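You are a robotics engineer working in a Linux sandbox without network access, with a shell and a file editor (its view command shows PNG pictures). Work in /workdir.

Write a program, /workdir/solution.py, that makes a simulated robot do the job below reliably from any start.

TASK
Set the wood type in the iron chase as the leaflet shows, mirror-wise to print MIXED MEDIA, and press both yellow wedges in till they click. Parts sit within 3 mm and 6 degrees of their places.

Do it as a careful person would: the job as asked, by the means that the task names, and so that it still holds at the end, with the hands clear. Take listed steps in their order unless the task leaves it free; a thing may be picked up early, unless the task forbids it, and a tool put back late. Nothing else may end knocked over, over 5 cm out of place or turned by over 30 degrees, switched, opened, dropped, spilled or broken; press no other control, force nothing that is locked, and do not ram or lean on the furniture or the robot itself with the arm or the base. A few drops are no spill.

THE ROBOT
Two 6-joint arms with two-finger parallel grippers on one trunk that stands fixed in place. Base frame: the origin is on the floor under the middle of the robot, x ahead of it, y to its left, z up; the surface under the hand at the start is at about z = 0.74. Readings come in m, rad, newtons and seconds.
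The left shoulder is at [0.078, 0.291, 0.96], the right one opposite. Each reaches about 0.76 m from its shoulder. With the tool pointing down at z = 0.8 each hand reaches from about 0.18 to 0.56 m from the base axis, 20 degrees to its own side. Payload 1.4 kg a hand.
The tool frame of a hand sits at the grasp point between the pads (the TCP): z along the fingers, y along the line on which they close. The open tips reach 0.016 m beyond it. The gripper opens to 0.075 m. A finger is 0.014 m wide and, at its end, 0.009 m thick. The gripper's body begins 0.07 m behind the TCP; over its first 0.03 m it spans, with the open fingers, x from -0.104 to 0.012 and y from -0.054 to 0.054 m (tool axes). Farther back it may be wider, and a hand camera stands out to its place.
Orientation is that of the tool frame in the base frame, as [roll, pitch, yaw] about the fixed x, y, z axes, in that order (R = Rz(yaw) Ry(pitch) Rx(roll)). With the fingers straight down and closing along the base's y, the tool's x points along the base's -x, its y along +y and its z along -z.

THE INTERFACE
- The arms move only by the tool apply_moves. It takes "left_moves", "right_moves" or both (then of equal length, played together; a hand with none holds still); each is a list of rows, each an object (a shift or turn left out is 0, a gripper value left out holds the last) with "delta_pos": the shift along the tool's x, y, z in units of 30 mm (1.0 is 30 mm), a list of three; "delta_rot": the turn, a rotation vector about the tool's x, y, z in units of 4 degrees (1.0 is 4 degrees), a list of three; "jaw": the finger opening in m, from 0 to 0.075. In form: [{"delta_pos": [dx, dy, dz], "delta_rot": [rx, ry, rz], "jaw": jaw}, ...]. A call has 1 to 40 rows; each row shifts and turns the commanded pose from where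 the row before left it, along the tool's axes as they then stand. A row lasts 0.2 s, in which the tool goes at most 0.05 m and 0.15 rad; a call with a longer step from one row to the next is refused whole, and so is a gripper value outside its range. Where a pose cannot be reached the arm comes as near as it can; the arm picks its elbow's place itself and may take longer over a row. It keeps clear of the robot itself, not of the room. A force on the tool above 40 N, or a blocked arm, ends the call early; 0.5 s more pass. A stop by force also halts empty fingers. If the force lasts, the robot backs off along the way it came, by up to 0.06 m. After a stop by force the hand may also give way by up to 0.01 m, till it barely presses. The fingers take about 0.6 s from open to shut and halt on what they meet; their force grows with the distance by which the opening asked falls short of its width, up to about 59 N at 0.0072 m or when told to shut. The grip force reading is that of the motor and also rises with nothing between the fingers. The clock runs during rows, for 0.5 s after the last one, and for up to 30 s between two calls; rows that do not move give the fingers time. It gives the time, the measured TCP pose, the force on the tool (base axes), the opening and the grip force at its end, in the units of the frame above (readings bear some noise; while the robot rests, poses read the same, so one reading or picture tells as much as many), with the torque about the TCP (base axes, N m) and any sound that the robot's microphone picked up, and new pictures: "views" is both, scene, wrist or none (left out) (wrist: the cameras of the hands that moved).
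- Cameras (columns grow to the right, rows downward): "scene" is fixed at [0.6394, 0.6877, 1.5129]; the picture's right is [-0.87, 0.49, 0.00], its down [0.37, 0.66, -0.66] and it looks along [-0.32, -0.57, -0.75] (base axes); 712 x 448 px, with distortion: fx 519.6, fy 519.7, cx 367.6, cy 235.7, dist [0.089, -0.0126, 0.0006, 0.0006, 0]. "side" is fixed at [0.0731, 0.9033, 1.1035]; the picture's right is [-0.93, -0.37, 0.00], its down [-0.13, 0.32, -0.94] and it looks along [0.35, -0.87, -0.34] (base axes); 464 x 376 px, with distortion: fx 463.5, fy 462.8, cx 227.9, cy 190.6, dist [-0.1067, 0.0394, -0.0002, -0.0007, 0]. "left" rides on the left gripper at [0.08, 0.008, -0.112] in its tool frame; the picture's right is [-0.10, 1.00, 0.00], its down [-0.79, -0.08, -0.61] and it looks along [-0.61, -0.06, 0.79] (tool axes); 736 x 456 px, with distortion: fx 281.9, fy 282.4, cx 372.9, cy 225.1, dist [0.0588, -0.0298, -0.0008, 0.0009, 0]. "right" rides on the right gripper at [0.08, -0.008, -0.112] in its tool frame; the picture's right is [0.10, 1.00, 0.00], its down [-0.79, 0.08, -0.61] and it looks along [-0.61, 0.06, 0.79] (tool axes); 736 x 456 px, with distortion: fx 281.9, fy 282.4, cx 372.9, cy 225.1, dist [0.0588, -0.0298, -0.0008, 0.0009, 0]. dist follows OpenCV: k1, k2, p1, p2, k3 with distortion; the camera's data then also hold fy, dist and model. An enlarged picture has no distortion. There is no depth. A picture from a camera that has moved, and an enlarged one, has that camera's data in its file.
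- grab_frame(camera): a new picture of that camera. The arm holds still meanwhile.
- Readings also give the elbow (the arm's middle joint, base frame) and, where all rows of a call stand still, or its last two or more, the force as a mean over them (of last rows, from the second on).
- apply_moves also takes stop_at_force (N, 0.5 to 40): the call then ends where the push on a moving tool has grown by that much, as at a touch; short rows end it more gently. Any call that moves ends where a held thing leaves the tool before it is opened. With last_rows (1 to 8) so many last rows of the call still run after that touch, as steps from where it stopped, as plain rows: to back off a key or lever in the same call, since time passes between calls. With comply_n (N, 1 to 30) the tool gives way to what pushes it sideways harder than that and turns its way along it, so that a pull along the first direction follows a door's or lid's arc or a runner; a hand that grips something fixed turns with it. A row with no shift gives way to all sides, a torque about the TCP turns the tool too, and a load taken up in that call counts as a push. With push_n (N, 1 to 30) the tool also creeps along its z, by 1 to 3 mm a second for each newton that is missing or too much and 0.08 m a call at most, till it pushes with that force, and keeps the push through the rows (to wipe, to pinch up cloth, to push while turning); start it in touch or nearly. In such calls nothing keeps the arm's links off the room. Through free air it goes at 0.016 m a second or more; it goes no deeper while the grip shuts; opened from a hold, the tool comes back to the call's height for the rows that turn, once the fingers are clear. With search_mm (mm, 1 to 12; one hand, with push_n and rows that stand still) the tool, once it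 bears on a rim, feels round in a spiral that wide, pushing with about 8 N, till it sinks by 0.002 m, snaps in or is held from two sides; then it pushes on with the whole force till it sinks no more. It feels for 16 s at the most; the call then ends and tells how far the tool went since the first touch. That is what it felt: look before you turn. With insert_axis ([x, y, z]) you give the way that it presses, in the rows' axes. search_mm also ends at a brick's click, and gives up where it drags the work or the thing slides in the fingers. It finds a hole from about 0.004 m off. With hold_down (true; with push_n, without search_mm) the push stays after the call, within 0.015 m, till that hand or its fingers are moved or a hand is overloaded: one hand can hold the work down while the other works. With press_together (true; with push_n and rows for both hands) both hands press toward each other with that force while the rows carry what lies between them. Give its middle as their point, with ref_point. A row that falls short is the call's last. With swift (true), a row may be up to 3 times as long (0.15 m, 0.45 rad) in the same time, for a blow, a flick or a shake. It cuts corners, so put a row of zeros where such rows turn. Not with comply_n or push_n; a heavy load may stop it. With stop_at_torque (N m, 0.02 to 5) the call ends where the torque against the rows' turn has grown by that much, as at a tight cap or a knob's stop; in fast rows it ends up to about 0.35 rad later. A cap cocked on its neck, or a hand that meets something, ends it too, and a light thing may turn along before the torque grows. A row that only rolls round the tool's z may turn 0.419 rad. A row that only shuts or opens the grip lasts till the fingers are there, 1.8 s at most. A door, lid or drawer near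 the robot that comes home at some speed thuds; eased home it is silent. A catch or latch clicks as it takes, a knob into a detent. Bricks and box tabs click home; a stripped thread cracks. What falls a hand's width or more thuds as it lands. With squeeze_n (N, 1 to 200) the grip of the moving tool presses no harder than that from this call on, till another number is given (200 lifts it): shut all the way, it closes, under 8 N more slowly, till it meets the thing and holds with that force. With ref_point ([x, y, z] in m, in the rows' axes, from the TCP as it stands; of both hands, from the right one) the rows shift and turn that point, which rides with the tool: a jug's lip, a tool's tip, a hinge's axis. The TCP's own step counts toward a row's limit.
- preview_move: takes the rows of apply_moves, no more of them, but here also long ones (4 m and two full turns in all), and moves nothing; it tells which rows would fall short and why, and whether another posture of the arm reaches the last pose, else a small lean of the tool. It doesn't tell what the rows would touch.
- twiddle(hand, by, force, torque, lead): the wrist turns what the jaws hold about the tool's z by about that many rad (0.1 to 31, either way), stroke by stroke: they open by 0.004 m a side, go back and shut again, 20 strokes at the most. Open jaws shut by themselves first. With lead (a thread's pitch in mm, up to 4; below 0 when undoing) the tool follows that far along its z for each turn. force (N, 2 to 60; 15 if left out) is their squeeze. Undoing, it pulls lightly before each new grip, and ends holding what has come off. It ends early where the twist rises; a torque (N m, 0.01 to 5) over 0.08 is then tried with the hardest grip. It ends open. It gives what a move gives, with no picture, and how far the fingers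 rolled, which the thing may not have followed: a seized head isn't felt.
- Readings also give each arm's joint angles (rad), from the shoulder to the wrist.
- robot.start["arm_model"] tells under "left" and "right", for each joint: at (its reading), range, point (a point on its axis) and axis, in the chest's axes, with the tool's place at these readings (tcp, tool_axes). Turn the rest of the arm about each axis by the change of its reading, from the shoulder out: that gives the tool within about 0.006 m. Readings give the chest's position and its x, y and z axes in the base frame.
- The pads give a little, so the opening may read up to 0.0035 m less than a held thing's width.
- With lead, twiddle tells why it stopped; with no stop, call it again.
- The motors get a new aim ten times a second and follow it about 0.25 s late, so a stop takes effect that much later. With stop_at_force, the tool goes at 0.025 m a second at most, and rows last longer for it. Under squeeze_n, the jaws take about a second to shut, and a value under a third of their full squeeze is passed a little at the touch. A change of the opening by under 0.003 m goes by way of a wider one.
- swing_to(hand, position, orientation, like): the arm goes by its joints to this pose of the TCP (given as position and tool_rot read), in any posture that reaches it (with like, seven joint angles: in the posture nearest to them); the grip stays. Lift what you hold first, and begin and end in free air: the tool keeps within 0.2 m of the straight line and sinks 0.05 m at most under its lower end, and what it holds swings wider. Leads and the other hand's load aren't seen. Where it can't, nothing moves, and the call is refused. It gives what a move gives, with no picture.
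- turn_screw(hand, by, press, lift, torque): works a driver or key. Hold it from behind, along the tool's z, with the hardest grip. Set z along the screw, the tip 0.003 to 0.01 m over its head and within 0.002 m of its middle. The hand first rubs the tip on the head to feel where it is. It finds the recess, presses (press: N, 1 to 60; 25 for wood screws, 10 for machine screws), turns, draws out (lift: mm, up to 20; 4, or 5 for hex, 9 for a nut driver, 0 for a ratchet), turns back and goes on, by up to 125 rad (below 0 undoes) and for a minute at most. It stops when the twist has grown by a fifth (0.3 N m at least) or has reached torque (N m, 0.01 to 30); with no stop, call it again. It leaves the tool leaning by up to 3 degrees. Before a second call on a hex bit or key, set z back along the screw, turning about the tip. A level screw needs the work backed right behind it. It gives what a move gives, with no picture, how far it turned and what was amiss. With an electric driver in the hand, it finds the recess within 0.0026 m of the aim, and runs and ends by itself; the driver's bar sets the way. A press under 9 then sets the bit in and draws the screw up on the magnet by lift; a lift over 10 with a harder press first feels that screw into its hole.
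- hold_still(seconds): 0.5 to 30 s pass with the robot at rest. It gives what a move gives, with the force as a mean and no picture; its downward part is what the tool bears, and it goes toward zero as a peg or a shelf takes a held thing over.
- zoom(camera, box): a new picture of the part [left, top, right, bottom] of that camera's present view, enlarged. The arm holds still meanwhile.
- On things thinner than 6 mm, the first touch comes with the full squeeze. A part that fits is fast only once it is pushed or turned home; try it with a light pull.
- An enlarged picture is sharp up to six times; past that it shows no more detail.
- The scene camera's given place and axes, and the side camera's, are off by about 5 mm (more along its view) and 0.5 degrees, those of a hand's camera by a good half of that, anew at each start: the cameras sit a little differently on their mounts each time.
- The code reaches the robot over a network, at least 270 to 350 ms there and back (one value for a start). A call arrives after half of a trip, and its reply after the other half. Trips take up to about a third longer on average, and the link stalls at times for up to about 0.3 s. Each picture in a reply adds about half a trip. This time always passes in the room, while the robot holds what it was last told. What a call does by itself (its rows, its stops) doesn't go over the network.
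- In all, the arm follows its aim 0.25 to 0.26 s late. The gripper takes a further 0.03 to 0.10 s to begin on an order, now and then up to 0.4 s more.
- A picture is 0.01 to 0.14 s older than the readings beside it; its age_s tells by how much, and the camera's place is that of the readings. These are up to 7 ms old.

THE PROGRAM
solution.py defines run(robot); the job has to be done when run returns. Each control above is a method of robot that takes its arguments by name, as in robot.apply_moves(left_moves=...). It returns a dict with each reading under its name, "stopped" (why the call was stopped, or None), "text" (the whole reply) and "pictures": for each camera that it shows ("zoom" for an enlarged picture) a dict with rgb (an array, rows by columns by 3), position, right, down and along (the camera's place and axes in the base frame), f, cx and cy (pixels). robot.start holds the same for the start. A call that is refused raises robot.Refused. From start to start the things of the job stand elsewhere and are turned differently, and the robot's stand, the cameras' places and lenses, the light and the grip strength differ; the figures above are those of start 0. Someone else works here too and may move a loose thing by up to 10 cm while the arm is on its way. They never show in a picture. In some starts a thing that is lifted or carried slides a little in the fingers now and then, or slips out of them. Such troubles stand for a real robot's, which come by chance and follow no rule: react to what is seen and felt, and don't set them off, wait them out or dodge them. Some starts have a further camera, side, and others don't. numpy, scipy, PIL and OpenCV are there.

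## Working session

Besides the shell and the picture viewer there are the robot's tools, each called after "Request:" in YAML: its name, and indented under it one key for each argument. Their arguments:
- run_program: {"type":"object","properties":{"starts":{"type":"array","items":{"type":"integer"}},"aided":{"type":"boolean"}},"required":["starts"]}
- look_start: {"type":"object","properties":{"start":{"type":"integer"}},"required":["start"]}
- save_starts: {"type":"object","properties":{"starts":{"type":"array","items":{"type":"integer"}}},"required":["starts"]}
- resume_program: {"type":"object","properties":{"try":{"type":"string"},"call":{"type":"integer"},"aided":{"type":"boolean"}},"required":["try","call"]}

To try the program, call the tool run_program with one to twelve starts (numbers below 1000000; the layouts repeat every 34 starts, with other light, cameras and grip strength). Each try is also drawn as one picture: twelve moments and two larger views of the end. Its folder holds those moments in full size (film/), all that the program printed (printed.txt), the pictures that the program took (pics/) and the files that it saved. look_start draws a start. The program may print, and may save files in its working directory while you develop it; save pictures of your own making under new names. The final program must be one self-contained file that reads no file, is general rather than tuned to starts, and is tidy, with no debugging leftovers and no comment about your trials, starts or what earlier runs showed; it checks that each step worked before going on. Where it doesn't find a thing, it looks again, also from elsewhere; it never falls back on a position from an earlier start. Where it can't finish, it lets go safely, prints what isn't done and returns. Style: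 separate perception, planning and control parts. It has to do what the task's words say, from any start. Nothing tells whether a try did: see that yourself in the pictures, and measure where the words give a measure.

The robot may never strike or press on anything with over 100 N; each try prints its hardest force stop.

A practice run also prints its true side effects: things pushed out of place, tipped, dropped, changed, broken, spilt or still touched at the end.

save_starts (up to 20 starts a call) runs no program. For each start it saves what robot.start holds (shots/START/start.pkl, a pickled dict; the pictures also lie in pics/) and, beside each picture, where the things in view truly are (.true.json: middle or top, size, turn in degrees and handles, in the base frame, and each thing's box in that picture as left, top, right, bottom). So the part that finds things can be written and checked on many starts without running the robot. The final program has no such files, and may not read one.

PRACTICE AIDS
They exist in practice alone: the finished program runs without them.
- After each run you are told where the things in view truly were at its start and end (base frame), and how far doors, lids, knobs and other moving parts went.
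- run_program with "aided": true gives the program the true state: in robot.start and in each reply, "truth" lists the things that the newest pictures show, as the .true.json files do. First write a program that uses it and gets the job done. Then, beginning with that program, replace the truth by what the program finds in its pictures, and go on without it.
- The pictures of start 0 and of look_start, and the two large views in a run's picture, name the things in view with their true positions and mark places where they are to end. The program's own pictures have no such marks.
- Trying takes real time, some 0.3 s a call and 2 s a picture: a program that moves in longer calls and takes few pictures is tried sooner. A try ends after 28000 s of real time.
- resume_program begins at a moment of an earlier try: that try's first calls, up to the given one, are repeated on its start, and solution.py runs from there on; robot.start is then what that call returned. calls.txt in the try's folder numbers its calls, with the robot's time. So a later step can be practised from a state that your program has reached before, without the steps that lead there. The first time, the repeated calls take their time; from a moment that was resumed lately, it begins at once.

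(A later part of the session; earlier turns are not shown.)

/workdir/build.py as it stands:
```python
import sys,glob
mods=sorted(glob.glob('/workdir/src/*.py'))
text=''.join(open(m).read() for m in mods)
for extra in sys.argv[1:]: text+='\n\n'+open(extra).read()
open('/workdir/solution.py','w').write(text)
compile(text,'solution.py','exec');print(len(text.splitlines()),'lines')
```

```bash
cd /workdir; cat exp/drop.py; cat src/h_arm.py
```

```text
# ---- development only: lets parts fall on purpose, to exercise the recovery ----
import sys
_DR = dict(rng=None, left=5, mode=None)
_o_take = Typesetter.take
def _take(s, plan):
    if _DR['rng'] is None: _DR['rng'] = np.random.default_rng(int(abs(plan.arm.robot.start['left_position'][0]) * 1e4) + _SALT)
    _DR['mode'] = None
    _o_take(s, plan)
    if _DR['left'] and _DR['rng'].random() < .27:
        _DR['mode'] = _DR['rng'].choice(_MODES); _DR['left'] -= 1
Typesetter.take = _take
_o_send2 = Arm.send
def _send2(arm, aims, jaw=None):
    ts, mode = _S['ts'], _DR['mode']
    if not (mode and ts.load and sys._getframe(2).f_code.co_name == 'travel'): return _o_send(arm, aims, jaw) if 0 else _o_send2(arm, aims, jaw)
    _DR['mode'] = None; log('DROP', mode, ts.load.part.kind.name)
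    n = max(1, int(len(aims) * dict(lift=0, tip=0, mid=.5, late=.85, over=1)[mode]))
    _o_send2(arm, aims[:n]); here = arm.aim
    if mode == 'tip':
        ways = [raised(about(here[:3, 3], turn(here[:3, 1], a * DEG)) @ here, .03) for a in (-55, 55, -45, 45)]
        ways = [w for w in ways if np.isfinite(strain(arm, w[None], .05, ts.world, ts.world.obstacles(ts.load.part), .3)[0])]
        if ways: _o_send2(arm, [raised(here, .03), ways[0]])
    _o_send2(arm, [arm.aim] * 2, ts.load.width + .02); _o_send2(arm, [arm.aim] * 3, ts.load.width - SQUEEZE)
    if mode == 'tip': _o_send2(arm, [raised(here, .03)])
    arm.aim = arm.read
    return False
Arm.send = _send2
_SALT, _MODES = 0, ['lift', 'mid', 'late', 'over', 'over', 'tip']


# ======================================================================================
# Control: one arm
# ======================================================================================

FAST, GENTLE = 0.036, 0.005
SHIFT_UNIT, TURN_UNIT, MOST_ROWS = 0.03, 4 * DEG, 40
JOINT_STOPS = np.array([np.inf, np.inf, np.inf, PITCH_LIMIT, np.inf, ROLL_LIMIT])
CLOSE_UP = [140, 0, 600, 285]


class JointPlay:
    """Learns how far each joint trails its aim: a steady sag plus friction against the motion."""

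    def __init__(self):
        self.state = np.r_[np.zeros(6), 0.25, 0.75, 0.45, 0.25, 0.35, 0.3] * DEG
        self.noise = np.array([0.1, 0.2, 0.3, 0.3, 0.13, 0.1]) * DEG
        self.covariance = np.diag(np.repeat((0.3, 0.12), 6) * DEG) ** 2

    def lead(self, motion):
        return self.state[:6] + self.state[6:] * np.tanh(motion / (0.06 * DEG))

    def doubt(self, sag, friction):
        """Widens the uncertainty by these shares of the noise."""
        self.covariance += np.diag(np.r_[sag * self.noise, friction * self.noise]) ** 2

    def learn(self, lag, motion, wobble):
        """Takes in the lag after a motion; wobble is a mix of joints by which the arm may miss its aim anyway."""
        moved = np.abs(motion) > 0.15 * DEG
        rows = np.c_[np.eye(6), np.diag(np.sign(motion))][moved]
        noise = (np.diag(self.noise ** 2) + np.outer(wobble, wobble))[np.ix_(moved, moved)]
        gain = self.covariance @ rows.T @ np.linalg.inv(rows @ self.covariance @ rows.T + noise)
        self.state += gain @ (lag[moved] - rows @ self.state)
        self.covariance -= gain @ rows @ self.covariance


class Arm(Linkage):
    """An arm with its gripper and camera; clicks counts those heard during its calls."""

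    def __init__(self, robot, side):
        super().__init__(side, np.zeros(6))
        self.robot, self.clicks = robot, 0
        self.take(robot.start)
        self.play, self.aim = JointPlay(), self.read
        mount = find_mount(robot.start["pictures"][side], side, self.gap)
        self.mount = mount.frame if mount.score > 0.6 else nominal_mount(side)
        self.told_mount = inverse(self.read) @ Picture(robot.start["pictures"][side]).camera

    def take(self, reply):
        """Takes over the readings of a reply."""
        angles = reply[f"{self.side}_tool_rot"]
        self.read = pose(reply[f"{self.side}_position"], Rotation.from_euler("xyz", angles).as_matrix())
        self.gap = reply[f"{self.side}_finger_gap"]

    def call(self, control, **arguments):
        reply = getattr(self.robot, control)(**arguments)
        self.clicks += any(sound in str(reply.get("heard")) for sound in ("snap", "click"))
        return reply

    def read_joints(self):
        return solve(self.side, self.read)[0]

    def tool(self):
        return forward(self.side, self.read_joints() + self.offsets)

    def look(self, box=CLOSE_UP):
        """A new picture of the hand's camera: the box enlarged, or without one the whole view."""
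        if box is None:
            picture = Picture(self.call("grab_frame", camera=self.side)["pictures"][self.side])
        else:
            picture = Picture(self.call("zoom", camera=self.side, box=list(box))["pictures"]["zoom"])
        self.read = picture.camera @ inverse(self.told_mount)
        picture.camera = self.tool() @ self.mount
        picture.hide([apply(self.tool(), hull) for hull in hand_hulls(self.gap)] + [PLATFORM_TOP])
        return picture

    def sighting(self, fit):
        """A list with the sighting of the chase that a good fit in the newest picture stands for, else an empty one."""
        if fit.score < 0.78 or fit.share < 0.45:
            return []
        return [Sighting(self.side, self.read_joints(), inverse(self.tool()) @ fit.frame, fit.covariance)]

    def send(self, aims, jaw=None):
        """Leads the commanded pose through the aims; False if the arm was stopped or held back."""
        rows = []
        for aim in aims:
            twist = to_twist(inverse(self.aim) @ aim)
            count = int(np.ceil(max(np.linalg.norm(twist[:3]) / 0.048, np.linalg.norm(twist[3:]) / 0.145, 1)))
            for left in range(count, 0, -1):
                step = to_twist(inverse(self.aim) @ aim) / left
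                self.aim = self.aim @ from_twist(step)
                rows.append({"delta_pos": (step[:3] / SHIFT_UNIT).tolist(),
                             "delta_rot": (step[3:] / TURN_UNIT).tolist()})
        if jaw is not None:
            rows[0]["jaw"] = float(np.clip(jaw, 0, WIDEST))
        for first in range(0, len(rows), MOST_ROWS):
            reply = self.call("apply_moves", **{f"{self.side}_moves": rows[first:first + MOST_ROWS]})
            self.take(reply)
            if reply["stopped"] or "out of reach" in reply["text"] or "would meet" in reply["text"]:
                self.aim = self.read
                self.play.doubt(2, 0)
                return False
        return True

    def aim_for(self, joints, motion):
        return forward(self.side, np.clip(joints + self.play.lead(motion), -JOINT_STOPS, JOINT_STOPS))

    def follow(self, tools, pace=FAST, touching=False, jaw=None):
        """Moves the tool through the poses, each joint led by as much as it is known to trail."""
        start = joints = self.read_joints()
        aims = []
        for tool in tools:
            steps = between(self.side, forward(self.side, joints + self.offsets), tool, pace)
            for number, step in enumerate(solve(self.side, np.array(steps))[0] - self.offsets):
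                motion = (step - joints) * len(steps)
                aims += [self.aim_for(angles, motion) for angles in ([step] if number else [joints, step])]
                joints = step
        done = self.send(aims, jaw)
        change = min(0.13 + np.abs(self.read_joints() - start).max(), 0.4)
        self.play.doubt(change, change / 4)
        if done and not touching:
            slopes = jacobian(self.side, joints)
            nod = np.linalg.lstsq(slopes, np.r_[np.zeros(3), 0.4 * DEG * slopes[3:, 1]], rcond=0.005)[0]
            self.play.learn(solve(self.side, self.aim)[0] - self.read_joints(), motion, nod)
        return done

    def settle(self, tool, within, pace=2 * GENTLE):
        """Moves to a pose in free air until the readings agree with it.

        If the tool stays above the pose, it has met something, and its lag teaches nothing.
        """
        learnt = copy.deepcopy(self.play)
        for tries in range(5):
            self.play.doubt(0.2 * tries, 0.2 * tries)
            self.follow([tool], pace)
            if self.miss(tool) < within * (1 + tries / 8):
                return
        if self.tool()[2, 3] - tool[2, 3] > 3.5 * MM:
            self.play = learnt
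        self.play.doubt(1, 0)

    def miss(self, tool):
        return mismatch(self.tool(), tool)

    def set_jaw(self, jaw, pressing=False):
        """Opens or shuts the fingers, with the arm resting where it is or else pressing on."""
        self.send([self.aim if pressing else self.aim_for(self.read_joints(), np.zeros(6))] * 3, jaw)
        return self.gap
```

```bash
cd /workdir; sed -i "s/^_SALT, _MODES = .*/_SALT, _MODES = 0, ['lift', 'mid', 'mid', 'late', 'late', 'over', 'over']/" exp/drop.py; python3 build.py exp/dev.py exp/drop.py
```

```text
2409 lines
```

Request:
run_program:
  starts: [34,35,36,40,41,42,44,45]
  aided: true

```text
start 34: the program ran to its end; ended at 1071 s after 513 calls; force stops 0; side effects: none; picture: runs/027_start34/film.png
truly, at the start (base frame, m): iron chase middle [0.386, 0.06, 0.754], turned -84.0 degrees; letter m block middle [0.368, 0.458, 0.755], turned -37.0 degrees; letter i block middle [0.256, -0.009, 0.752], turned 72.0 degrees; letter x block middle [0.349, 0.359, 0.758], turned -149.0 degrees; letter e block middle [0.34, -0.17, 0.758], turned -106.0 degrees; letter d block middle [0.267, 0.359, 0.755], turned 93.0 degrees; red diamond block middle [0.326, -0.253, 0.758], turned 75.0 degrees; blue star block middle [0.4, -0.32, 0.758], turned 39.0 degrees; letter m block middle [0.276, 0.228, 0.757], turned -39.0 degrees; letter e block middle [0.533, -0.123, 0.758], turned -31.0 degrees; letter d block middle [0.554, 0.283, 0.758], turned -19.0 degrees; letter i block middle [0.468, -0.251, 0.758], turned -148.0 degrees; letter a block middle [0.48, 0.419, 0.758], turned -44.0 degrees; spacing bar middle [0.54, -0.001, 0.752], turned -61.0 degrees; yellow wedge middle [0.557,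 0.207, 0.756], turned 40.0 degrees; yellow wedge middle [0.516, -0.241, 0.756], turned 146.0 degrees
truly, at the end (base frame, m): iron chase middle [0.387, 0.059, 0.754], turned -84.0 degrees; letter m block middle [0.424, -0.013, 0.763], turned -84.0 degrees; letter i block middle [0.421, 0.014, 0.763], turned 96.0 degrees; letter x block middle [0.419, 0.037, 0.763], turned 96.0 degrees; letter e block middle [0.416, 0.064, 0.763], turned -84.0 degrees; letter d block middle [0.413, 0.091, 0.763], turned -84.0 degrees; red diamond block middle [0.41, 0.122, 0.763], turned 96.0 degrees; blue star block middle [0.366, -0.021, 0.763], turned 96.0 degrees; letter m block middle [0.362, 0.012, 0.763], turned -84.0 degrees; letter e block middle [0.359, 0.042, 0.763], turned -84.0 degrees; letter d block middle [0.357, 0.069, 0.763], turned -84.0 degrees; letter i block middle [0.354, 0.091, 0.763], turned -84.0 degrees; letter a block middle [0.352, 0.116, 0.763], turned -84.0 degrees; spacing bar middle [0.387, 0.06, 0.757], turned -84.0 degrees; yellow wedge middle [0.407, 0.148, 0.762], turned -83.0 degrees; yellow wedge middle [0.349, 0.141, 0.762], turned -83.0 degrees
Setback: the letter E has slipped from the fingers.
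Setback: the letter M has slipped from the fingers.
Setback: the letter E has slipped from the fingers.
Setback: the yellow wedge has slipped from the fingers.
Setback: the yellow wedge has slipped from the fingers.
The type is set and both wedges have clicked.

start 35: the program ran to its end; ended at 1358 s after 596 calls; force stops 0; side effects: none; picture: runs/027_start35/film.png
truly, at the start (base frame, m): iron chase middle [0.382, 0.05, 0.754], turned -90.0 degrees; letter m block middle [0.395, 0.439, 0.758], turned 8.0 degrees; letter i block middle [0.27, 0.031, 0.755], turned 138.0 degrees; letter x block middle [0.25, 0.165, 0.752], turned 8.0 degrees; letter e block middle [0.556, -0.109, 0.758], turned 12.0 degrees; letter d block middle [0.384, 0.259, 0.758], turned 74.0 degrees; red diamond block middle [0.531, -0.327, 0.758], turned 168.0 degrees; blue star block middle [0.548, -0.237, 0.758], turned -59.0 degrees; letter m block middle [0.273, 0.283, 0.756], turned -157.0 degrees; letter e block middle [0.346, -0.196, 0.758], turned 24.0 degrees; letter d block middle [0.489, 0.069, 0.758], turned -95.0 degrees; letter i block middle [0.346, -0.253, 0.758], turned -39.0 degrees; letter a block middle [0.579, 0.3, 0.758], turned -154.0 degrees; spacing bar middle [0.558, 0.094, 0.752], turned 92.0 degrees; yellow wedge middle [0.258, 0.113, 0.75], turned -53.0 degrees; yellow wedge middle [0.439, -0.241, 0.756], turned -109.0 degrees
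truly, at the end (base frame, m): iron chase middle [0.383, 0.05, 0.754], turned -90.0 degrees; letter m block middle [0.413, -0.026, 0.763], turned -90.0 degrees; letter i block middle [0.354, 0.084, 0.763], turned 90.0 degrees; letter x block middle [0.413, 0.024, 0.763], turned -90.0 degrees; letter e block middle [0.354, 0.035, 0.763], turned -90.0 degrees; letter d block middle [0.413, 0.078, 0.763], turned -90.0 degrees; red diamond block middle [0.413, 0.109, 0.763], turned -90.0 degrees; blue star block middle [0.354, -0.029, 0.763], turned -90.0 degrees; letter m block middle [0.354, 0.005, 0.763], turned -90.0 degrees; letter e block middle [0.413, 0.051, 0.763], turned -90.0 degrees; letter d block middle [0.354, 0.062, 0.763], turned -90.0 degrees; letter i block middle [0.413, 0.0, 0.763], turned 90.0 degrees; letter a block middle [0.354, 0.109, 0.763], turned -90.0 degrees; spacing bar middle [0.383, 0.05, 0.757], turned -90.0 degrees; yellow wedge middle [0.413, 0.135, 0.762], turned -91.0 degrees; yellow wedge middle [0.354, 0.135, 0.762], turned -89.0 degrees
Setback: the letter M has slipped from the fingers.
Setback: the letter I has slipped from the fingers.
Setback: the letter I has slipped from the fingers.
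Setback: the letter I is not where it was.
Setback: the letter E has slipped from the fingers.
Setback: the spacing bar has slipped from the fingers.
Setback: the letter D does not go in.
Setback: the yellow wedge does not sit right.
The type is set and both wedges have clicked.

start 36: the program ran to its end; ended at 1464 s after 657 calls; force stops 0; side effects: none; picture: runs/027_start36/film.png
truly, at the start (base frame, m): iron chase middle [0.429, -0.038, 0.754], turned -90.0 degrees; letter m block middle [0.39, 0.123, 0.758], turned 112.0 degrees; letter i block middle [0.338, -0.345, 0.758], turned 155.0 degrees; letter x block middle [0.487, 0.358, 0.757], turned -107.0 degrees; letter e block middle [0.589, -0.317, 0.758], turned 100.0 degrees; letter d block middle [0.403, 0.321, 0.758], turned -168.0 degrees; red diamond block middle [0.338, -0.199, 0.758], turned 11.0 degrees; blue star block middle [0.323, 0.028, 0.757], turned 124.0 degrees; letter m block middle [0.383, 0.254, 0.758], turned 105.0 degrees; letter e block middle [0.453, -0.412, 0.758], turned 86.0 degrees; letter d block middle [0.322, 0.186, 0.756], turned -117.0 degrees; letter i block middle [0.4, -0.379, 0.758], turned 33.0 degrees; letter a block middle [0.492, 0.306, 0.758], turned 75.0 degrees; spacing bar middle [0.549, 0.068, 0.752], turned 94.0 degrees; yellow wedge middle [0.585, 0.198, 0.756], turned -13.0 degrees; yellow wedge middle [0.598, -0.259, 0.756], turned -84.0 degrees
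truly, at the end (base frame, m): iron chase middle [0.43, -0.038, 0.754], turned -90.0 degrees; letter m block middle [0.459, -0.114, 0.763], turned -90.0 degrees; letter i block middle [0.459, -0.088, 0.763], turned -90.0 degrees; letter x block middle [0.459, -0.064, 0.763], turned 90.0 degrees; letter e block middle [0.4, -0.052, 0.763], turned -90.0 degrees; letter d block middle [0.4, -0.026, 0.763], turned -90.0 degrees; red diamond block middle [0.459, 0.021, 0.763], turned 89.0 degrees; blue star block middle [0.4, -0.116, 0.763], turned 90.0 degrees; letter m block middle [0.4, -0.083, 0.763], turned -90.0 degrees; letter e block middle [0.459, -0.037, 0.763], turned -90.0 degrees; letter d block middle [0.459, -0.01, 0.763], turned -90.0 degrees; letter i block middle [0.4, -0.003, 0.763], turned 90.0 degrees; letter a block middle [0.401, 0.022, 0.763], turned -90.0 degrees; spacing bar middle [0.43, -0.038, 0.757], turned 89.0 degrees; yellow wedge middle [0.459, 0.047, 0.762], turned -90.0 degrees; yellow wedge middle [0.401, 0.048, 0.762], turned -92.0 degrees
Setback: the letter D has slipped from the fingers.
Setback: the letter D has slipped from the fingers.
Setback: the letter D has slipped from the fingers.
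Setback: the letter D does not go in.
Setback: the letter D does not go in.
Setback: the letter D has slipped from the fingers.
Setback: the blue star has slipped from the fingers.
Setback: no grip is found for the spacing bar.
The type is set and both wedges have clicked.

start 40: the program ran to its end; ended at 1274 s after 574 calls; force stops 0; side effects: none; picture: runs/027_start40/film.png
truly, at the start (base frame, m): iron chase middle [0.429, 0.0, 0.754], turned -90.0 degrees; letter m block middle [0.38, 0.36, 0.758], turned -118.0 degrees; letter i block middle [0.621, -0.05, 0.758], turned -108.0 degrees; letter x block middle [0.331, -0.043, 0.758], turned -9.0 degrees; letter e block middle [0.529, -0.122, 0.758], turned -86.0 degrees; letter d block middle [0.453, 0.248, 0.758], turned 7.0 degrees; red diamond block middle [0.348, -0.313, 0.758], turned 148.0 degrees; blue star block middle [0.586, -0.142, 0.758], turned -164.0 degrees; letter m block middle [0.333, 0.182, 0.758], turned 130.0 degrees; letter e block middle [0.519, -0.221, 0.758], turned -93.0 degrees; letter d block middle [0.54, 0.32, 0.758], turned 16.0 degrees; letter i block middle [0.545, -0.352, 0.758], turned -103.0 degrees; letter a block middle [0.602, 0.295, 0.758], turned -42.0 degrees; spacing bar middle [0.574, -0.001, 0.752], turned -88.0 degrees; yellow wedge middle [0.532, 0.025, 0.756], turned 25.0 degrees; yellow wedge middle [0.563, -0.299, 0.756], turned -70.0 degrees
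truly, at the end (base frame, m): iron chase middle [0.43, -0.001, 0.754], turned -90.0 degrees; letter m block middle [0.401, -0.045, 0.763], turned -90.0 degrees; letter i block middle [0.401, 0.034, 0.763], turned -90.0 degrees; letter x block middle [0.46, -0.027, 0.763], turned 90.0 degrees; letter e block middle [0.46, 0.001, 0.763], turned -90.0 degrees; letter d block middle [0.46, 0.027, 0.763], turned -90.0 degrees; red diamond block middle [0.46, 0.059, 0.763], turned -91.0 degrees; blue star block middle [0.4, -0.079, 0.763], turned -90.0 degrees; letter m block middle [0.459, -0.077, 0.763], turned -90.0 degrees; letter e block middle [0.401, -0.015, 0.763], turned -90.0 degrees; letter d block middle [0.401, 0.012, 0.763], turned -90.0 degrees; letter i block middle [0.46, -0.05, 0.763], turned 90.0 degrees; letter a block middle [0.401, 0.059, 0.763], turned -90.0 degrees; spacing bar middle [0.43, -0.001, 0.757], turned -91.0 degrees; yellow wedge middle [0.46, 0.085, 0.762], turned -90.0 degrees; yellow wedge middle [0.401, 0.085, 0.762], turned 90.0 degrees
Setback: the letter E has slipped from the fingers.
Setback: the letter E lies otherwise than thought.
Setback: the letter E is not where it was.
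Setback: the letter E has slipped from the fingers.
Setback: the letter E has slipped from the fingers.
Setback: the letter E has slipped from the fingers.
Setback: the letter E lies otherwise than thought.
Setback: the red diamond has slipped from the fingers.
Setback: the letter I is not where it was.
The type is set and both wedges have clicked.

start 41: the program ran to its end; ended at 662 s after 341 calls; force stops 0; side effects: none; picture: runs/027_start41/film.png
truly, at the start (base frame, m): iron chase middle [0.511, 0.105, 0.754], turned -2.0 degrees; letter m block middle [0.422, 0.483, 0.758], turned -110.0 degrees; letter i block middle [0.324, -0.005, 0.756], turned 118.0 degrees; letter x block middle [0.567, 0.396, 0.758], turned -96.0 degrees; letter e block middle [0.302, 0.059, 0.752], turned -17.0 degrees; letter d block middle [0.614, 0.264, 0.758], turned -115.0 degrees; red diamond block middle [0.59, -0.044, 0.758], turned -177.0 degrees; blue star block middle [0.48, 0.243, 0.758], turned 91.0 degrees; letter m block middle [0.336, 0.37, 0.758], turned -40.0 degrees; letter e block middle [0.514, -0.086, 0.758], turned -77.0 degrees; letter d block middle [0.312, 0.292, 0.755], turned -52.0 degrees; letter i block middle [0.356, -0.17, 0.758], turned -106.0 degrees; letter a block middle [0.501, 0.472, 0.758], turned 54.0 degrees; spacing bar middle [0.479, 0.316, 0.752], turned -175.0 degrees; yellow wedge middle [0.644, 0.207, 0.756], turned -3.0 degrees; yellow wedge middle [0.354, -0.076, 0.756], turned 117.0 degrees
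truly, at the end (base frame, m): iron chase middle [0.511, 0.105, 0.754], turned -2.0 degrees; letter m block middle [0.422, 0.483, 0.758], turned -110.0 degrees; letter i block middle [0.561, 0.133, 0.763], turned 178.0 degrees; letter x block middle [0.538, 0.134, 0.763], turned 178.0 degrees; letter e block middle [0.51, 0.134, 0.763], turned -2.0 degrees; letter d block middle [0.614, 0.264, 0.758], turned -115.0 degrees; red diamond block middle [0.453, 0.135, 0.763], turned -2.0 degrees; blue star block middle [0.48, 0.243, 0.758], turned 91.0 degrees; letter m block middle [0.588, 0.132, 0.763], turned -2.0 degrees; letter e block middle [0.514, -0.086, 0.758], turned -77.0 degrees; letter d block middle [0.484, 0.135, 0.763], turned -2.0 degrees; letter i block middle [0.356, -0.17, 0.758], turned -106.0 degrees; letter a block middle [0.501, 0.472, 0.758], turned 54.0 degrees; spacing bar middle [0.509, 0.196, 0.755], turned -179.0 degrees; yellow wedge middle [0.644, 0.207, 0.756], turned -3.0 degrees; yellow wedge middle [0.354, -0.076, 0.756], turned 117.0 degrees
Setback: the red diamond has slipped from the fingers.
Setback: the spacing bar has slipped from the fingers.
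Setback: the spacing bar has slipped from the fingers.
Setback: the spacing bar is not where it was.
Setback: the spacing bar is not where it was.
Setback: the spacing bar is not where it was.
Setback: the fingers do not get around the spacing bar.
Setback: the spacing bar is not where it was.
Setback: the spacing bar is not where it was.
Setback: the spacing bar is not where it was.
Setback: the spacing bar is not where it was.
Setback: the spacing bar is not where it was.
Setback: the spacing bar is not where it was.
Setback: the spacing bar is not where it was.
Setback: the spacing bar is not where it was.
Setback: the spacing bar lies otherwise than thought.
Stopped, since the work makes no headway.
Not done: spacing bar (middle row), blue star (near row), letter M (near row), letter E (near row), letter D (near row), letter I (near row), letter A (near row), yellow wedge (far row), yellow wedge (near row).

start 42: the program ran to its end; ended at 612 s after 265 calls; force stops 0; side effects: none; picture: runs/027_start42/film.png
truly, at the start (base frame, m): iron chase middle [0.332, 0.1, 0.754], turned -90.0 degrees; letter m block middle [0.506, 0.358, 0.758], turned 47.0 degrees; letter i block middle [0.27, -0.061, 0.758], turned -125.0 degrees; letter x block middle [0.518, 0.071, 0.758], turned 94.0 degrees; letter e block middle [0.362, -0.283, 0.758], turned -67.0 degrees; letter d block middle [0.384, 0.441, 0.758], turned -129.0 degrees; red diamond block middle [0.216, -0.205, 0.755], turned 34.0 degrees; blue star block middle [0.426, -0.257, 0.758], turned 90.0 degrees; letter m block middle [0.45, 0.119, 0.758], turned -7.0 degrees; letter e block middle [0.218, -0.005, 0.755], turned -103.0 degrees; letter d block middle [0.409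, 0.501, 0.756], turned 66.0 degrees; letter i block middle [0.471, -0.181, 0.758], turned 82.0 degrees; letter a block middle [0.202, 0.182, 0.752], turned -12.0 degrees; spacing bar middle [0.482, -0.052, 0.752], turned 93.0 degrees; yellow wedge middle [0.497, 0.238, 0.756], turned -135.0 degrees; yellow wedge middle [0.545, -0.143, 0.756], turned -146.0 degrees
truly, at the end (base frame, m): iron chase middle [0.332, 0.1, 0.754], turned -90.0 degrees; letter m block middle [0.362, 0.024, 0.763], turned -90.0 degrees; letter i block middle [0.269, -0.06, 0.758], turned -124.0 degrees; letter x block middle [0.407, 0.107, 0.77], turned 126.0 degrees; letter e block middle [0.362, -0.283, 0.758], turned -67.0 degrees; letter d block middle [0.384, 0.441, 0.758], turned -129.0 degrees; red diamond block middle [0.216, -0.205, 0.755], turned 34.0 degrees; blue star block middle [0.426, -0.257, 0.758], turned 90.0 degrees; letter m block middle [0.4, -0.083, 0.758], turned 19.0 degrees; letter e block middle [0.218, -0.005, 0.755], turned -103.0 degrees; letter d block middle [0.409, 0.501, 0.756], turned 66.0 degrees; letter i block middle [0.362, 0.051, 0.763], turned 90.0 degrees; letter a block middle [0.202, 0.182, 0.752], turned -12.0 degrees; spacing bar middle [0.482, -0.052, 0.752], turned 93.0 degrees; yellow wedge middle [0.497, 0.238, 0.756], turned -135.0 degrees; yellow wedge middle [0.545, -0.143, 0.756], turned -146.0 degrees
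Setback: the letter M has slipped from the fingers.
Setback: the letter X is not where it was.
Setback: the letter M is not where it was.
Setback: the letter X has slipped from the fingers.
Stopped, since no letter X is to be seen.
Not done: letter X (far row), letter E (far row), letter D (far row), red diamond (far row), spacing bar (middle row), blue star (near row), letter M (near row), letter E (near row), letter D (near row), letter I (near row), letter A (near row), yellow wedge (far row), yellow wedge (near row).

start 44: the program ran to its end; ended at 1227 s after 554 calls; force stops 0; side effects: none; picture: runs/027_start44/film.png
truly, at the start (base frame, m): iron chase middle [0.482, 0.05, 0.754], turned -90.0 degrees; letter m block middle [0.649, -0.007, 0.758], turned 12.0 degrees; letter i block middle [0.647, 0.072, 0.758], turned 78.0 degrees; letter x block middle [0.651, 0.223, 0.758], turned -141.0 degrees; letter e block middle [0.63, -0.327, 0.758], turned -131.0 degrees; letter d block middle [0.521, 0.407, 0.758], turned -52.0 degrees; red diamond block middle [0.575, -0.3, 0.758], turned -178.0 degrees; blue star block middle [0.642, -0.156, 0.758], turned 59.0 degrees; letter m block middle [0.583, 0.06, 0.758], turned -175.0 degrees; letter e block middle [0.388, -0.263, 0.758], turned -139.0 degrees; letter d block middle [0.435, 0.384, 0.758], turned -118.0 degrees; letter i block middle [0.636, -0.279, 0.758], turned -79.0 degrees; letter a block middle [0.366, 0.344, 0.755], turned 68.0 degrees; spacing bar middle [0.572, 0.347, 0.752], turned -1.0 degrees; yellow wedge middle [0.371, 0.265, 0.754], turned -51.0 degrees; yellow wedge middle [0.508, -0.209, 0.756], turned 54.0 degrees
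truly, at the end (base frame, m): iron chase middle [0.483, 0.05, 0.754], turned -90.0 degrees; letter m block middle [0.454, 0.005, 0.763], turned -90.0 degrees; letter i block middle [0.454, 0.084, 0.763], turned -90.0 degrees; letter x block middle [0.512, 0.024, 0.763], turned 90.0 degrees; letter e block middle [0.454, 0.035, 0.763], turned -90.0 degrees; letter d block middle [0.512, 0.078, 0.763], turned -90.0 degrees; red diamond block middle [0.512, 0.109, 0.763], turned 90.0 degrees; blue star block middle [0.454, -0.029, 0.763], turned 90.0 degrees; letter m block middle [0.512, -0.026, 0.763], turned -90.0 degrees; letter e block middle [0.512, 0.051, 0.763], turned -90.0 degrees; letter d block middle [0.453, 0.062, 0.763], turned -90.0 degrees; letter i block middle [0.512, 0.0, 0.763], turned -90.0 degrees; letter a block middle [0.454, 0.109, 0.763], turned -90.0 degrees; spacing bar middle [0.483, 0.049, 0.757], turned -90.0 degrees; yellow wedge middle [0.512, 0.135, 0.762], turned 91.0 degrees; yellow wedge middle [0.453, 0.135, 0.762], turned -89.0 degrees
Setback: the letter M has slipped from the fingers.
Setback: the letter M has slipped from the fingers.
Setback: the letter X has slipped from the fingers.
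Setback: the letter X has slipped from the fingers.
Setback: the red diamond has slipped from the fingers.
The type is set and both wedges have clicked.

start 45: the program ran to its end; ended at 1073 s after 490 calls; force stops 0; side effects: none; picture: runs/027_start45/film.png
truly, at the start (base frame, m): iron chase middle [0.382, 0.1, 0.754], turned -90.0 degrees; letter m block middle [0.416, 0.495, 0.757], turned -11.0 degrees; letter i block middle [0.422, -0.146, 0.758], turned 87.0 degrees; letter x block middle [0.286, 0.407, 0.758], turned 27.0 degrees; letter e block middle [0.564, -0.042, 0.758], turned 143.0 degrees; letter d block middle [0.269, 0.301, 0.755], turned -170.0 degrees; red diamond block middle [0.512, -0.17, 0.758], turned 118.0 degrees; blue star block middle [0.566, -0.234, 0.758], turned -146.0 degrees; letter m block middle [0.341, 0.261, 0.758], turned -10.0 degrees; letter e block middle [0.261, 0.067, 0.752], turned 3.0 degrees; letter d block middle [0.268, 0.174, 0.755], turned 45.0 degrees; letter i block middle [0.263, -0.064, 0.752], turned 16.0 degrees; letter a block middle [0.575, 0.242, 0.758], turned 83.0 degrees; spacing bar middle [0.527, 0.1, 0.752], turned -88.0 degrees; yellow wedge middle [0.406, 0.329, 0.756], turned 47.0 degrees; yellow wedge middle [0.353, -0.294, 0.756], turned 29.0 degrees
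truly, at the end (base frame, m): iron chase middle [0.383, 0.099, 0.754], turned -90.0 degrees; letter m block middle [0.353, 0.055, 0.763], turned -90.0 degrees; letter i block middle [0.353, 0.134, 0.763], turned 90.0 degrees; letter x block middle [0.412, 0.074, 0.763], turned -90.0 degrees; letter e block middle [0.353, 0.085, 0.763], turned -90.0 degrees; letter d block middle [0.412, 0.128, 0.763], turned -90.0 degrees; red diamond block middle [0.412, 0.159, 0.763], turned -90.0 degrees; blue star block middle [0.353, 0.021, 0.763], turned -90.0 degrees; letter m block middle [0.412, 0.024, 0.763], turned -90.0 degrees; letter e block middle [0.412, 0.101, 0.763], turned -90.0 degrees; letter d block middle [0.353, 0.112, 0.763], turned -90.0 degrees; letter i block middle [0.412, 0.05, 0.763], turned -90.0 degrees; letter a block middle [0.353, 0.159, 0.763], turned -90.0 degrees; spacing bar middle [0.383, 0.099, 0.757], turned 90.0 degrees; yellow wedge middle [0.412, 0.185, 0.762], turned 90.0 degrees; yellow wedge middle [0.353, 0.185, 0.762], turned 91.0 degrees
Setback: the letter X has slipped from the fingers.
Setback: the letter X has slipped from the fingers.
Setback: the letter M has slipped from the fingers.
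Setback: the letter E has slipped from the fingers.
Setback: the letter A has slipped from the fingers.
The type is set and both wedges have clicked.
```

```bash
cd /workdir; n=$(grep -n 'DROP.*bar' runs/027_start41/log.txt | tail -1 | cut -d: -f1); sed -n "$((n-3)),\$p" runs/027_start41/log.txt | grep -v '\. move\|SET \|fit_chase\|track_chase\|settle\|route' | cut -c1-200 | head -70
```

```text
#236 fit_held -> score 0.83 share 0.48 change [0.2 0. -0.3 -0. 0.2 0. ]
#236 set_in (1.4 1.1 5.0 | 0.0 -0.0 y0.0)
#236 DROP late spacing bar
#239 forget -> spacing bar inchase(-30.9 212.8 46.3 | -0.0 -0.2 y6.6) TRUE(-35.3 209.9 46.5 | tilt 0 y-173)
#240 !! Surprise the spacing bar has slipped from the fingers
#240 advance ==== 6 spacing bar cpu 83
#240 search
#240 look_at [537.9 141.7]
#242 measure -> blue star score 0.94 share 1.00 change [-3.9 3.4 -0.8 0.1 1.7 -0.1]
#242 measure -> yellow wedge score 0.95 share 1.00 change [1.5 0. -1.2 -0.7 -0.8 -1. ]
#242 look_at [584.8 88.1]
#244 measure -> letter D score 0.80 share 1.00 change [-1.4 0.5 -1.1 -0.3 0.4 0.5]
#244 admit -> spacing bar score 0.80 share 0.70 (529.1 189.9 736.7 | 11.6 -0.2 y-0.8) ADDED
#244 advance ==== 6 spacing bar cpu 86
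#244 plan_move -> spacing bar left cost 1.7 pitch +15 tool(x[-1. 0. -0.3] y[0. 1. 0.]) open 27 (529.1 189.9 736.7 | 11.6 -0.2 y-0.8) DIRECT
#244 take spacing bar
#246 measure -> blue star score 0.93 share 1.00 change [2.5 -1.6 0.1 0. -0.3 0.2]
#246 measure -> spacing bar score 0.56 share 0.89 change [11.7 -4.1 2.7 -0.3 -1. 0.3]
#246 forget -> spacing bar inchase(1.1 96.4 -9.5 | 11.7 -0.5 y2.9) TRUE(-5.2 90.9 2.5 | tilt 90 y-177)
#246 forget -> spacing bar inchase(1.1 96.4 -9.5 | 11.7 -0.5 y2.9) TRUE(-5.2 90.9 2.5 | tilt 90 y-177)
#246 !! Surprise the spacing bar is not where it was
#246 advance ==== 6 spacing bar cpu 87
#246 search
#246 look_at [529. 188.6]
#248 measure -> blue star score 0.86 share 1.00 change [0.1 0.1 -0.5 0.1 -0.4 0.2]
#248 measure -> letter D score 0.88 share 0.85 change [-0.4 0.1 0.5 0.3 -0.4 0.1]
#248 measure -> yellow wedge score 0.95 share 1.00 change [1.2 3. 0.2 -0.4 -0.3 -0.5]
#248 look_at [584.8 88.1]
#250 measure -> letter D score 0.84 share 1.00 change [0.5 -0. -0.5 -0.2 0.4 -0.1]
#250 measure -> yellow wedge score 0.94 share 0.50 change [-1. -2.7 -0.1 -0. 0.3 -0.7]
#250 admit -> spacing bar score 0.80 share 0.67 (529.0 189.9 736.7 | 12.1 -0.2 y-0.8) ADDED
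#250 advance ==== 6 spacing bar cpu 89
#250 plan_move -> spacing bar left cost 2.1 pitch +15 tool(x[-1. 0. -0.3] y[0. 1. 0.]) open 27 (529.0 189.9 736.7 | 12.1 -0.2 y-0.8) DIRECT
#250 take spacing bar
#252 measure -> blue star score 0.94 share 1.00 change [0.5 -0.1 0.6 -0.2 0.3 -0.1]
#252 measure -> spacing bar score 0.59 share 0.85 change [13.8 -3.6 2.3 -0.3 -0.8 0.4]
#252 forget -> spacing bar inchase(1.3 95.8 -9.4 | 12.2 -0.4 y2.7) TRUE(-5.2 90.9 2.5 | tilt 90 y-177)
#252 forget -> spacing bar inchase(1.3 95.8 -9.4 | 12.2 -0.4 y2.7) TRUE(-5.2 90.9 2.5 | tilt 90 y-177)
#252 !! Surprise the spacing bar is not where it was
#252 advance ==== 6 spacing bar cpu 91
#252 search
#252 look_at [529. 188.5]
#254 measure -> blue star score 0.87 share 1.00 change [-0.3 0.1 -0.7 0.1 -0.6 0.1]
#254 measure -> letter D score 0.88 share 0.86 change [-0.7 0.2 0.2 0.4 -0.3 -0.3]
#254 measure -> yellow wedge score 0.95 share 1.00 change [1. 3. -0.1 0.4 -0.2 1.5]
#254 look_at [584.8 88.1]
#256 measure -> letter D score 0.83 share 1.00 change [-0.2 -0.3 0.2 -0.1 0.2 -0. ]
#256 measure -> yellow wedge score 0.90 share 0.49 change [-0.8 -1.8 0.4 -1.1 0.6 -3.1]
#256 admit -> spacing bar score 0.80 share 0.67 (528.9 190.4 737.4 | 12.9 -0.2 y-0.5) ADDED
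#256 advance ==== 6 spacing bar cpu 93
#256 plan_move -> spacing bar left cost 2.4 pitch +15 tool(x[-1. 0. -0.3] y[0. 1. 0.]) open 27 (528.9 190.4 737.4 | 12.9 -0.2 y-0.5) DIRECT
#256 take spacing bar
#258 measure -> blue star score 0.93 share 1.00 change [0.5 -0.1 0.7 -0.2 0.6 -0.1]
#258 measure -> spacing bar score 0.23 share 0.77 change [0.1 -1.5 -1.2 -0.6 -0. -1.6]
#258 forget -> spacing bar inchase(1.1 96.1 -8.7 | 13.0 -0.4 y3.0) TRUE(-5.2 90.9 2.5 | tilt 90 y-177)
#258 forget -> spacing bar inchase(1.1 96.1 -8.7 | 13.0 -0.4 y3.0) TRUE(-5.2 90.9 2.5 | tilt 90 y-177)
#258 !! Surprise the spacing bar is not where it was
#258 advance ==== 6 spacing bar cpu 94
#258 search
#258 look_at [528.9 188.9]
#260 measure -> blue star score 0.87 share 1.00 change [-0.7 -0. -0.7 0.2 -0.5 0.1]
#260 measure -> letter D score 0.88 share 0.81 change [0.6 -0.1 0.4 -0.3 -0.3 0.5]
#260 measure -> yellow wedge score 0.96 share 1.00 change [0.2 1.4 0.1 0.6 -0.4 2. ]
#260 look_at [584.8 88.1]
#262 measure -> letter D score 0.83 share 1.00 change [0.2 0.3 -0.6 0.1 0.4 -0.6]
#262 measure -> yellow wedge score 0.94 share 0.50 change [-2.3 -3.3 0.7 0.7 0.9 -1. ]
#262 admit -> spacing bar score 0.82 share 0.68 (533.4 188.3 740.2 | 14.8 -0.4 y-0.9) ADDED
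#262 advance ==== 6 spacing bar cpu 96
#262 plan_move -> spacing bar left cost 1.9 pitch +20 tool(x[-0.9 0. -0.3] y[0. 1. 0.]) open 27 (533.4 188.3 740.2 | 14.8 -0.4 y-0.9) DIRECT
#262 take spacing bar
```

```bash
cd /workdir; n=$(grep -n 'DROP.*X' runs/027_start42/log.txt | tail -1 | cut -d: -f1); sed -n "$((n-3)),\$p" runs/027_start42/log.txt | grep -v '\. move\|measure\|fit_chase\|track_chase\|settle\|route' | cut -c1-200 | head -50
```

```text
#188 fit_held -> score 0.91 share 0.89 change [0.7 -0.1 0.2 -0.2 -0.4 -0.1]
#188 set_in (26.4 30.1 5.0 | 0.0 -0.0 y0.0)
#188 DROP mid letter X
#191 forget -> letter X inchase(-30.0 108.7 45.3 | 0.2 -1.0 y-100.5) TRUE(-29.0 108.0 44.5 | tilt 0 y-101)
#192 !! Surprise the letter X has slipped from the fingers
#192 advance ==== 2 letter X cpu 93
#192 search
#192 look_at [410.9 96.7]
#194 look_at [482.1 81.1]
#196 look_at [292.2 88.3]
#198 look_at [284.6 -111.5]
#201 look_at [474.5 -118.7]
#203 look_at [466.9 -318.6]
#205 look_at [277. -311.4]
#207 look_at [299.8 288.2]
#210 identify -> letter X 0.61 0.24 (359.7 44.3 756.8 | -2.1 -1.0 y90.0)
#210 look_at [489.6 281. ]
#212 look_at [497.2 480.8]
#214 look_at [307.4 488. ]
#216 look_at [410.9 96.7]
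#218 identify -> letter X 0.82 0.09 (571.7 194.4 746.9 | 0.4 12.3 y-1.3)
#218 look_at [482.1 81.1]
#220 look_at [292.2 88.3]
#222 identify_fallen -> letter X 0.57 0.33 (408.3 96.2 769.9 | -2.1 0.6 y-0.0) z[-0. 0. -1.]
#222 look_at [284.6 -111.5]
#225 look_at [474.5 -118.7]
#227 look_at [466.9 -318.6]
#229 look_at [277. -311.4]
#231 look_at [299.8 288.2]
#234 look_at [489.6 281. ]
#236 look_at [497.2 480.8]
#238 look_at [307.4 488. ]
#240 look_at [410.9 96.7]
#242 identify -> letter X 0.92 0.07 (572.4 -22.0 745.7 | 0.8 0.2 y-1.0)
#242 look_at [482.1 81.1]
#244 look_at [292.2 88.3]
#246 identify -> letter X 0.61 0.29 (368.1 25.7 747.6 | 6.6 -8.0 y116.1)
#246 look_at [284.6 -111.5]
#249 look_at [474.5 -118.7]
#251 look_at [466.9 -318.6]
#253 look_at [277. -311.4]
#255 look_at [299.8 288.2]
#258 look_at [489.6 281. ]
#260 identify -> letter X 0.84 0.14 (377.5 60.3 770.1 | -0.7 1.0 y89.4)
#260 look_at [497.2 480.8]
#262 look_at [307.4 488. ]
#264 !! Stuck no letter X is to be seen
#265 END cpu 148
```

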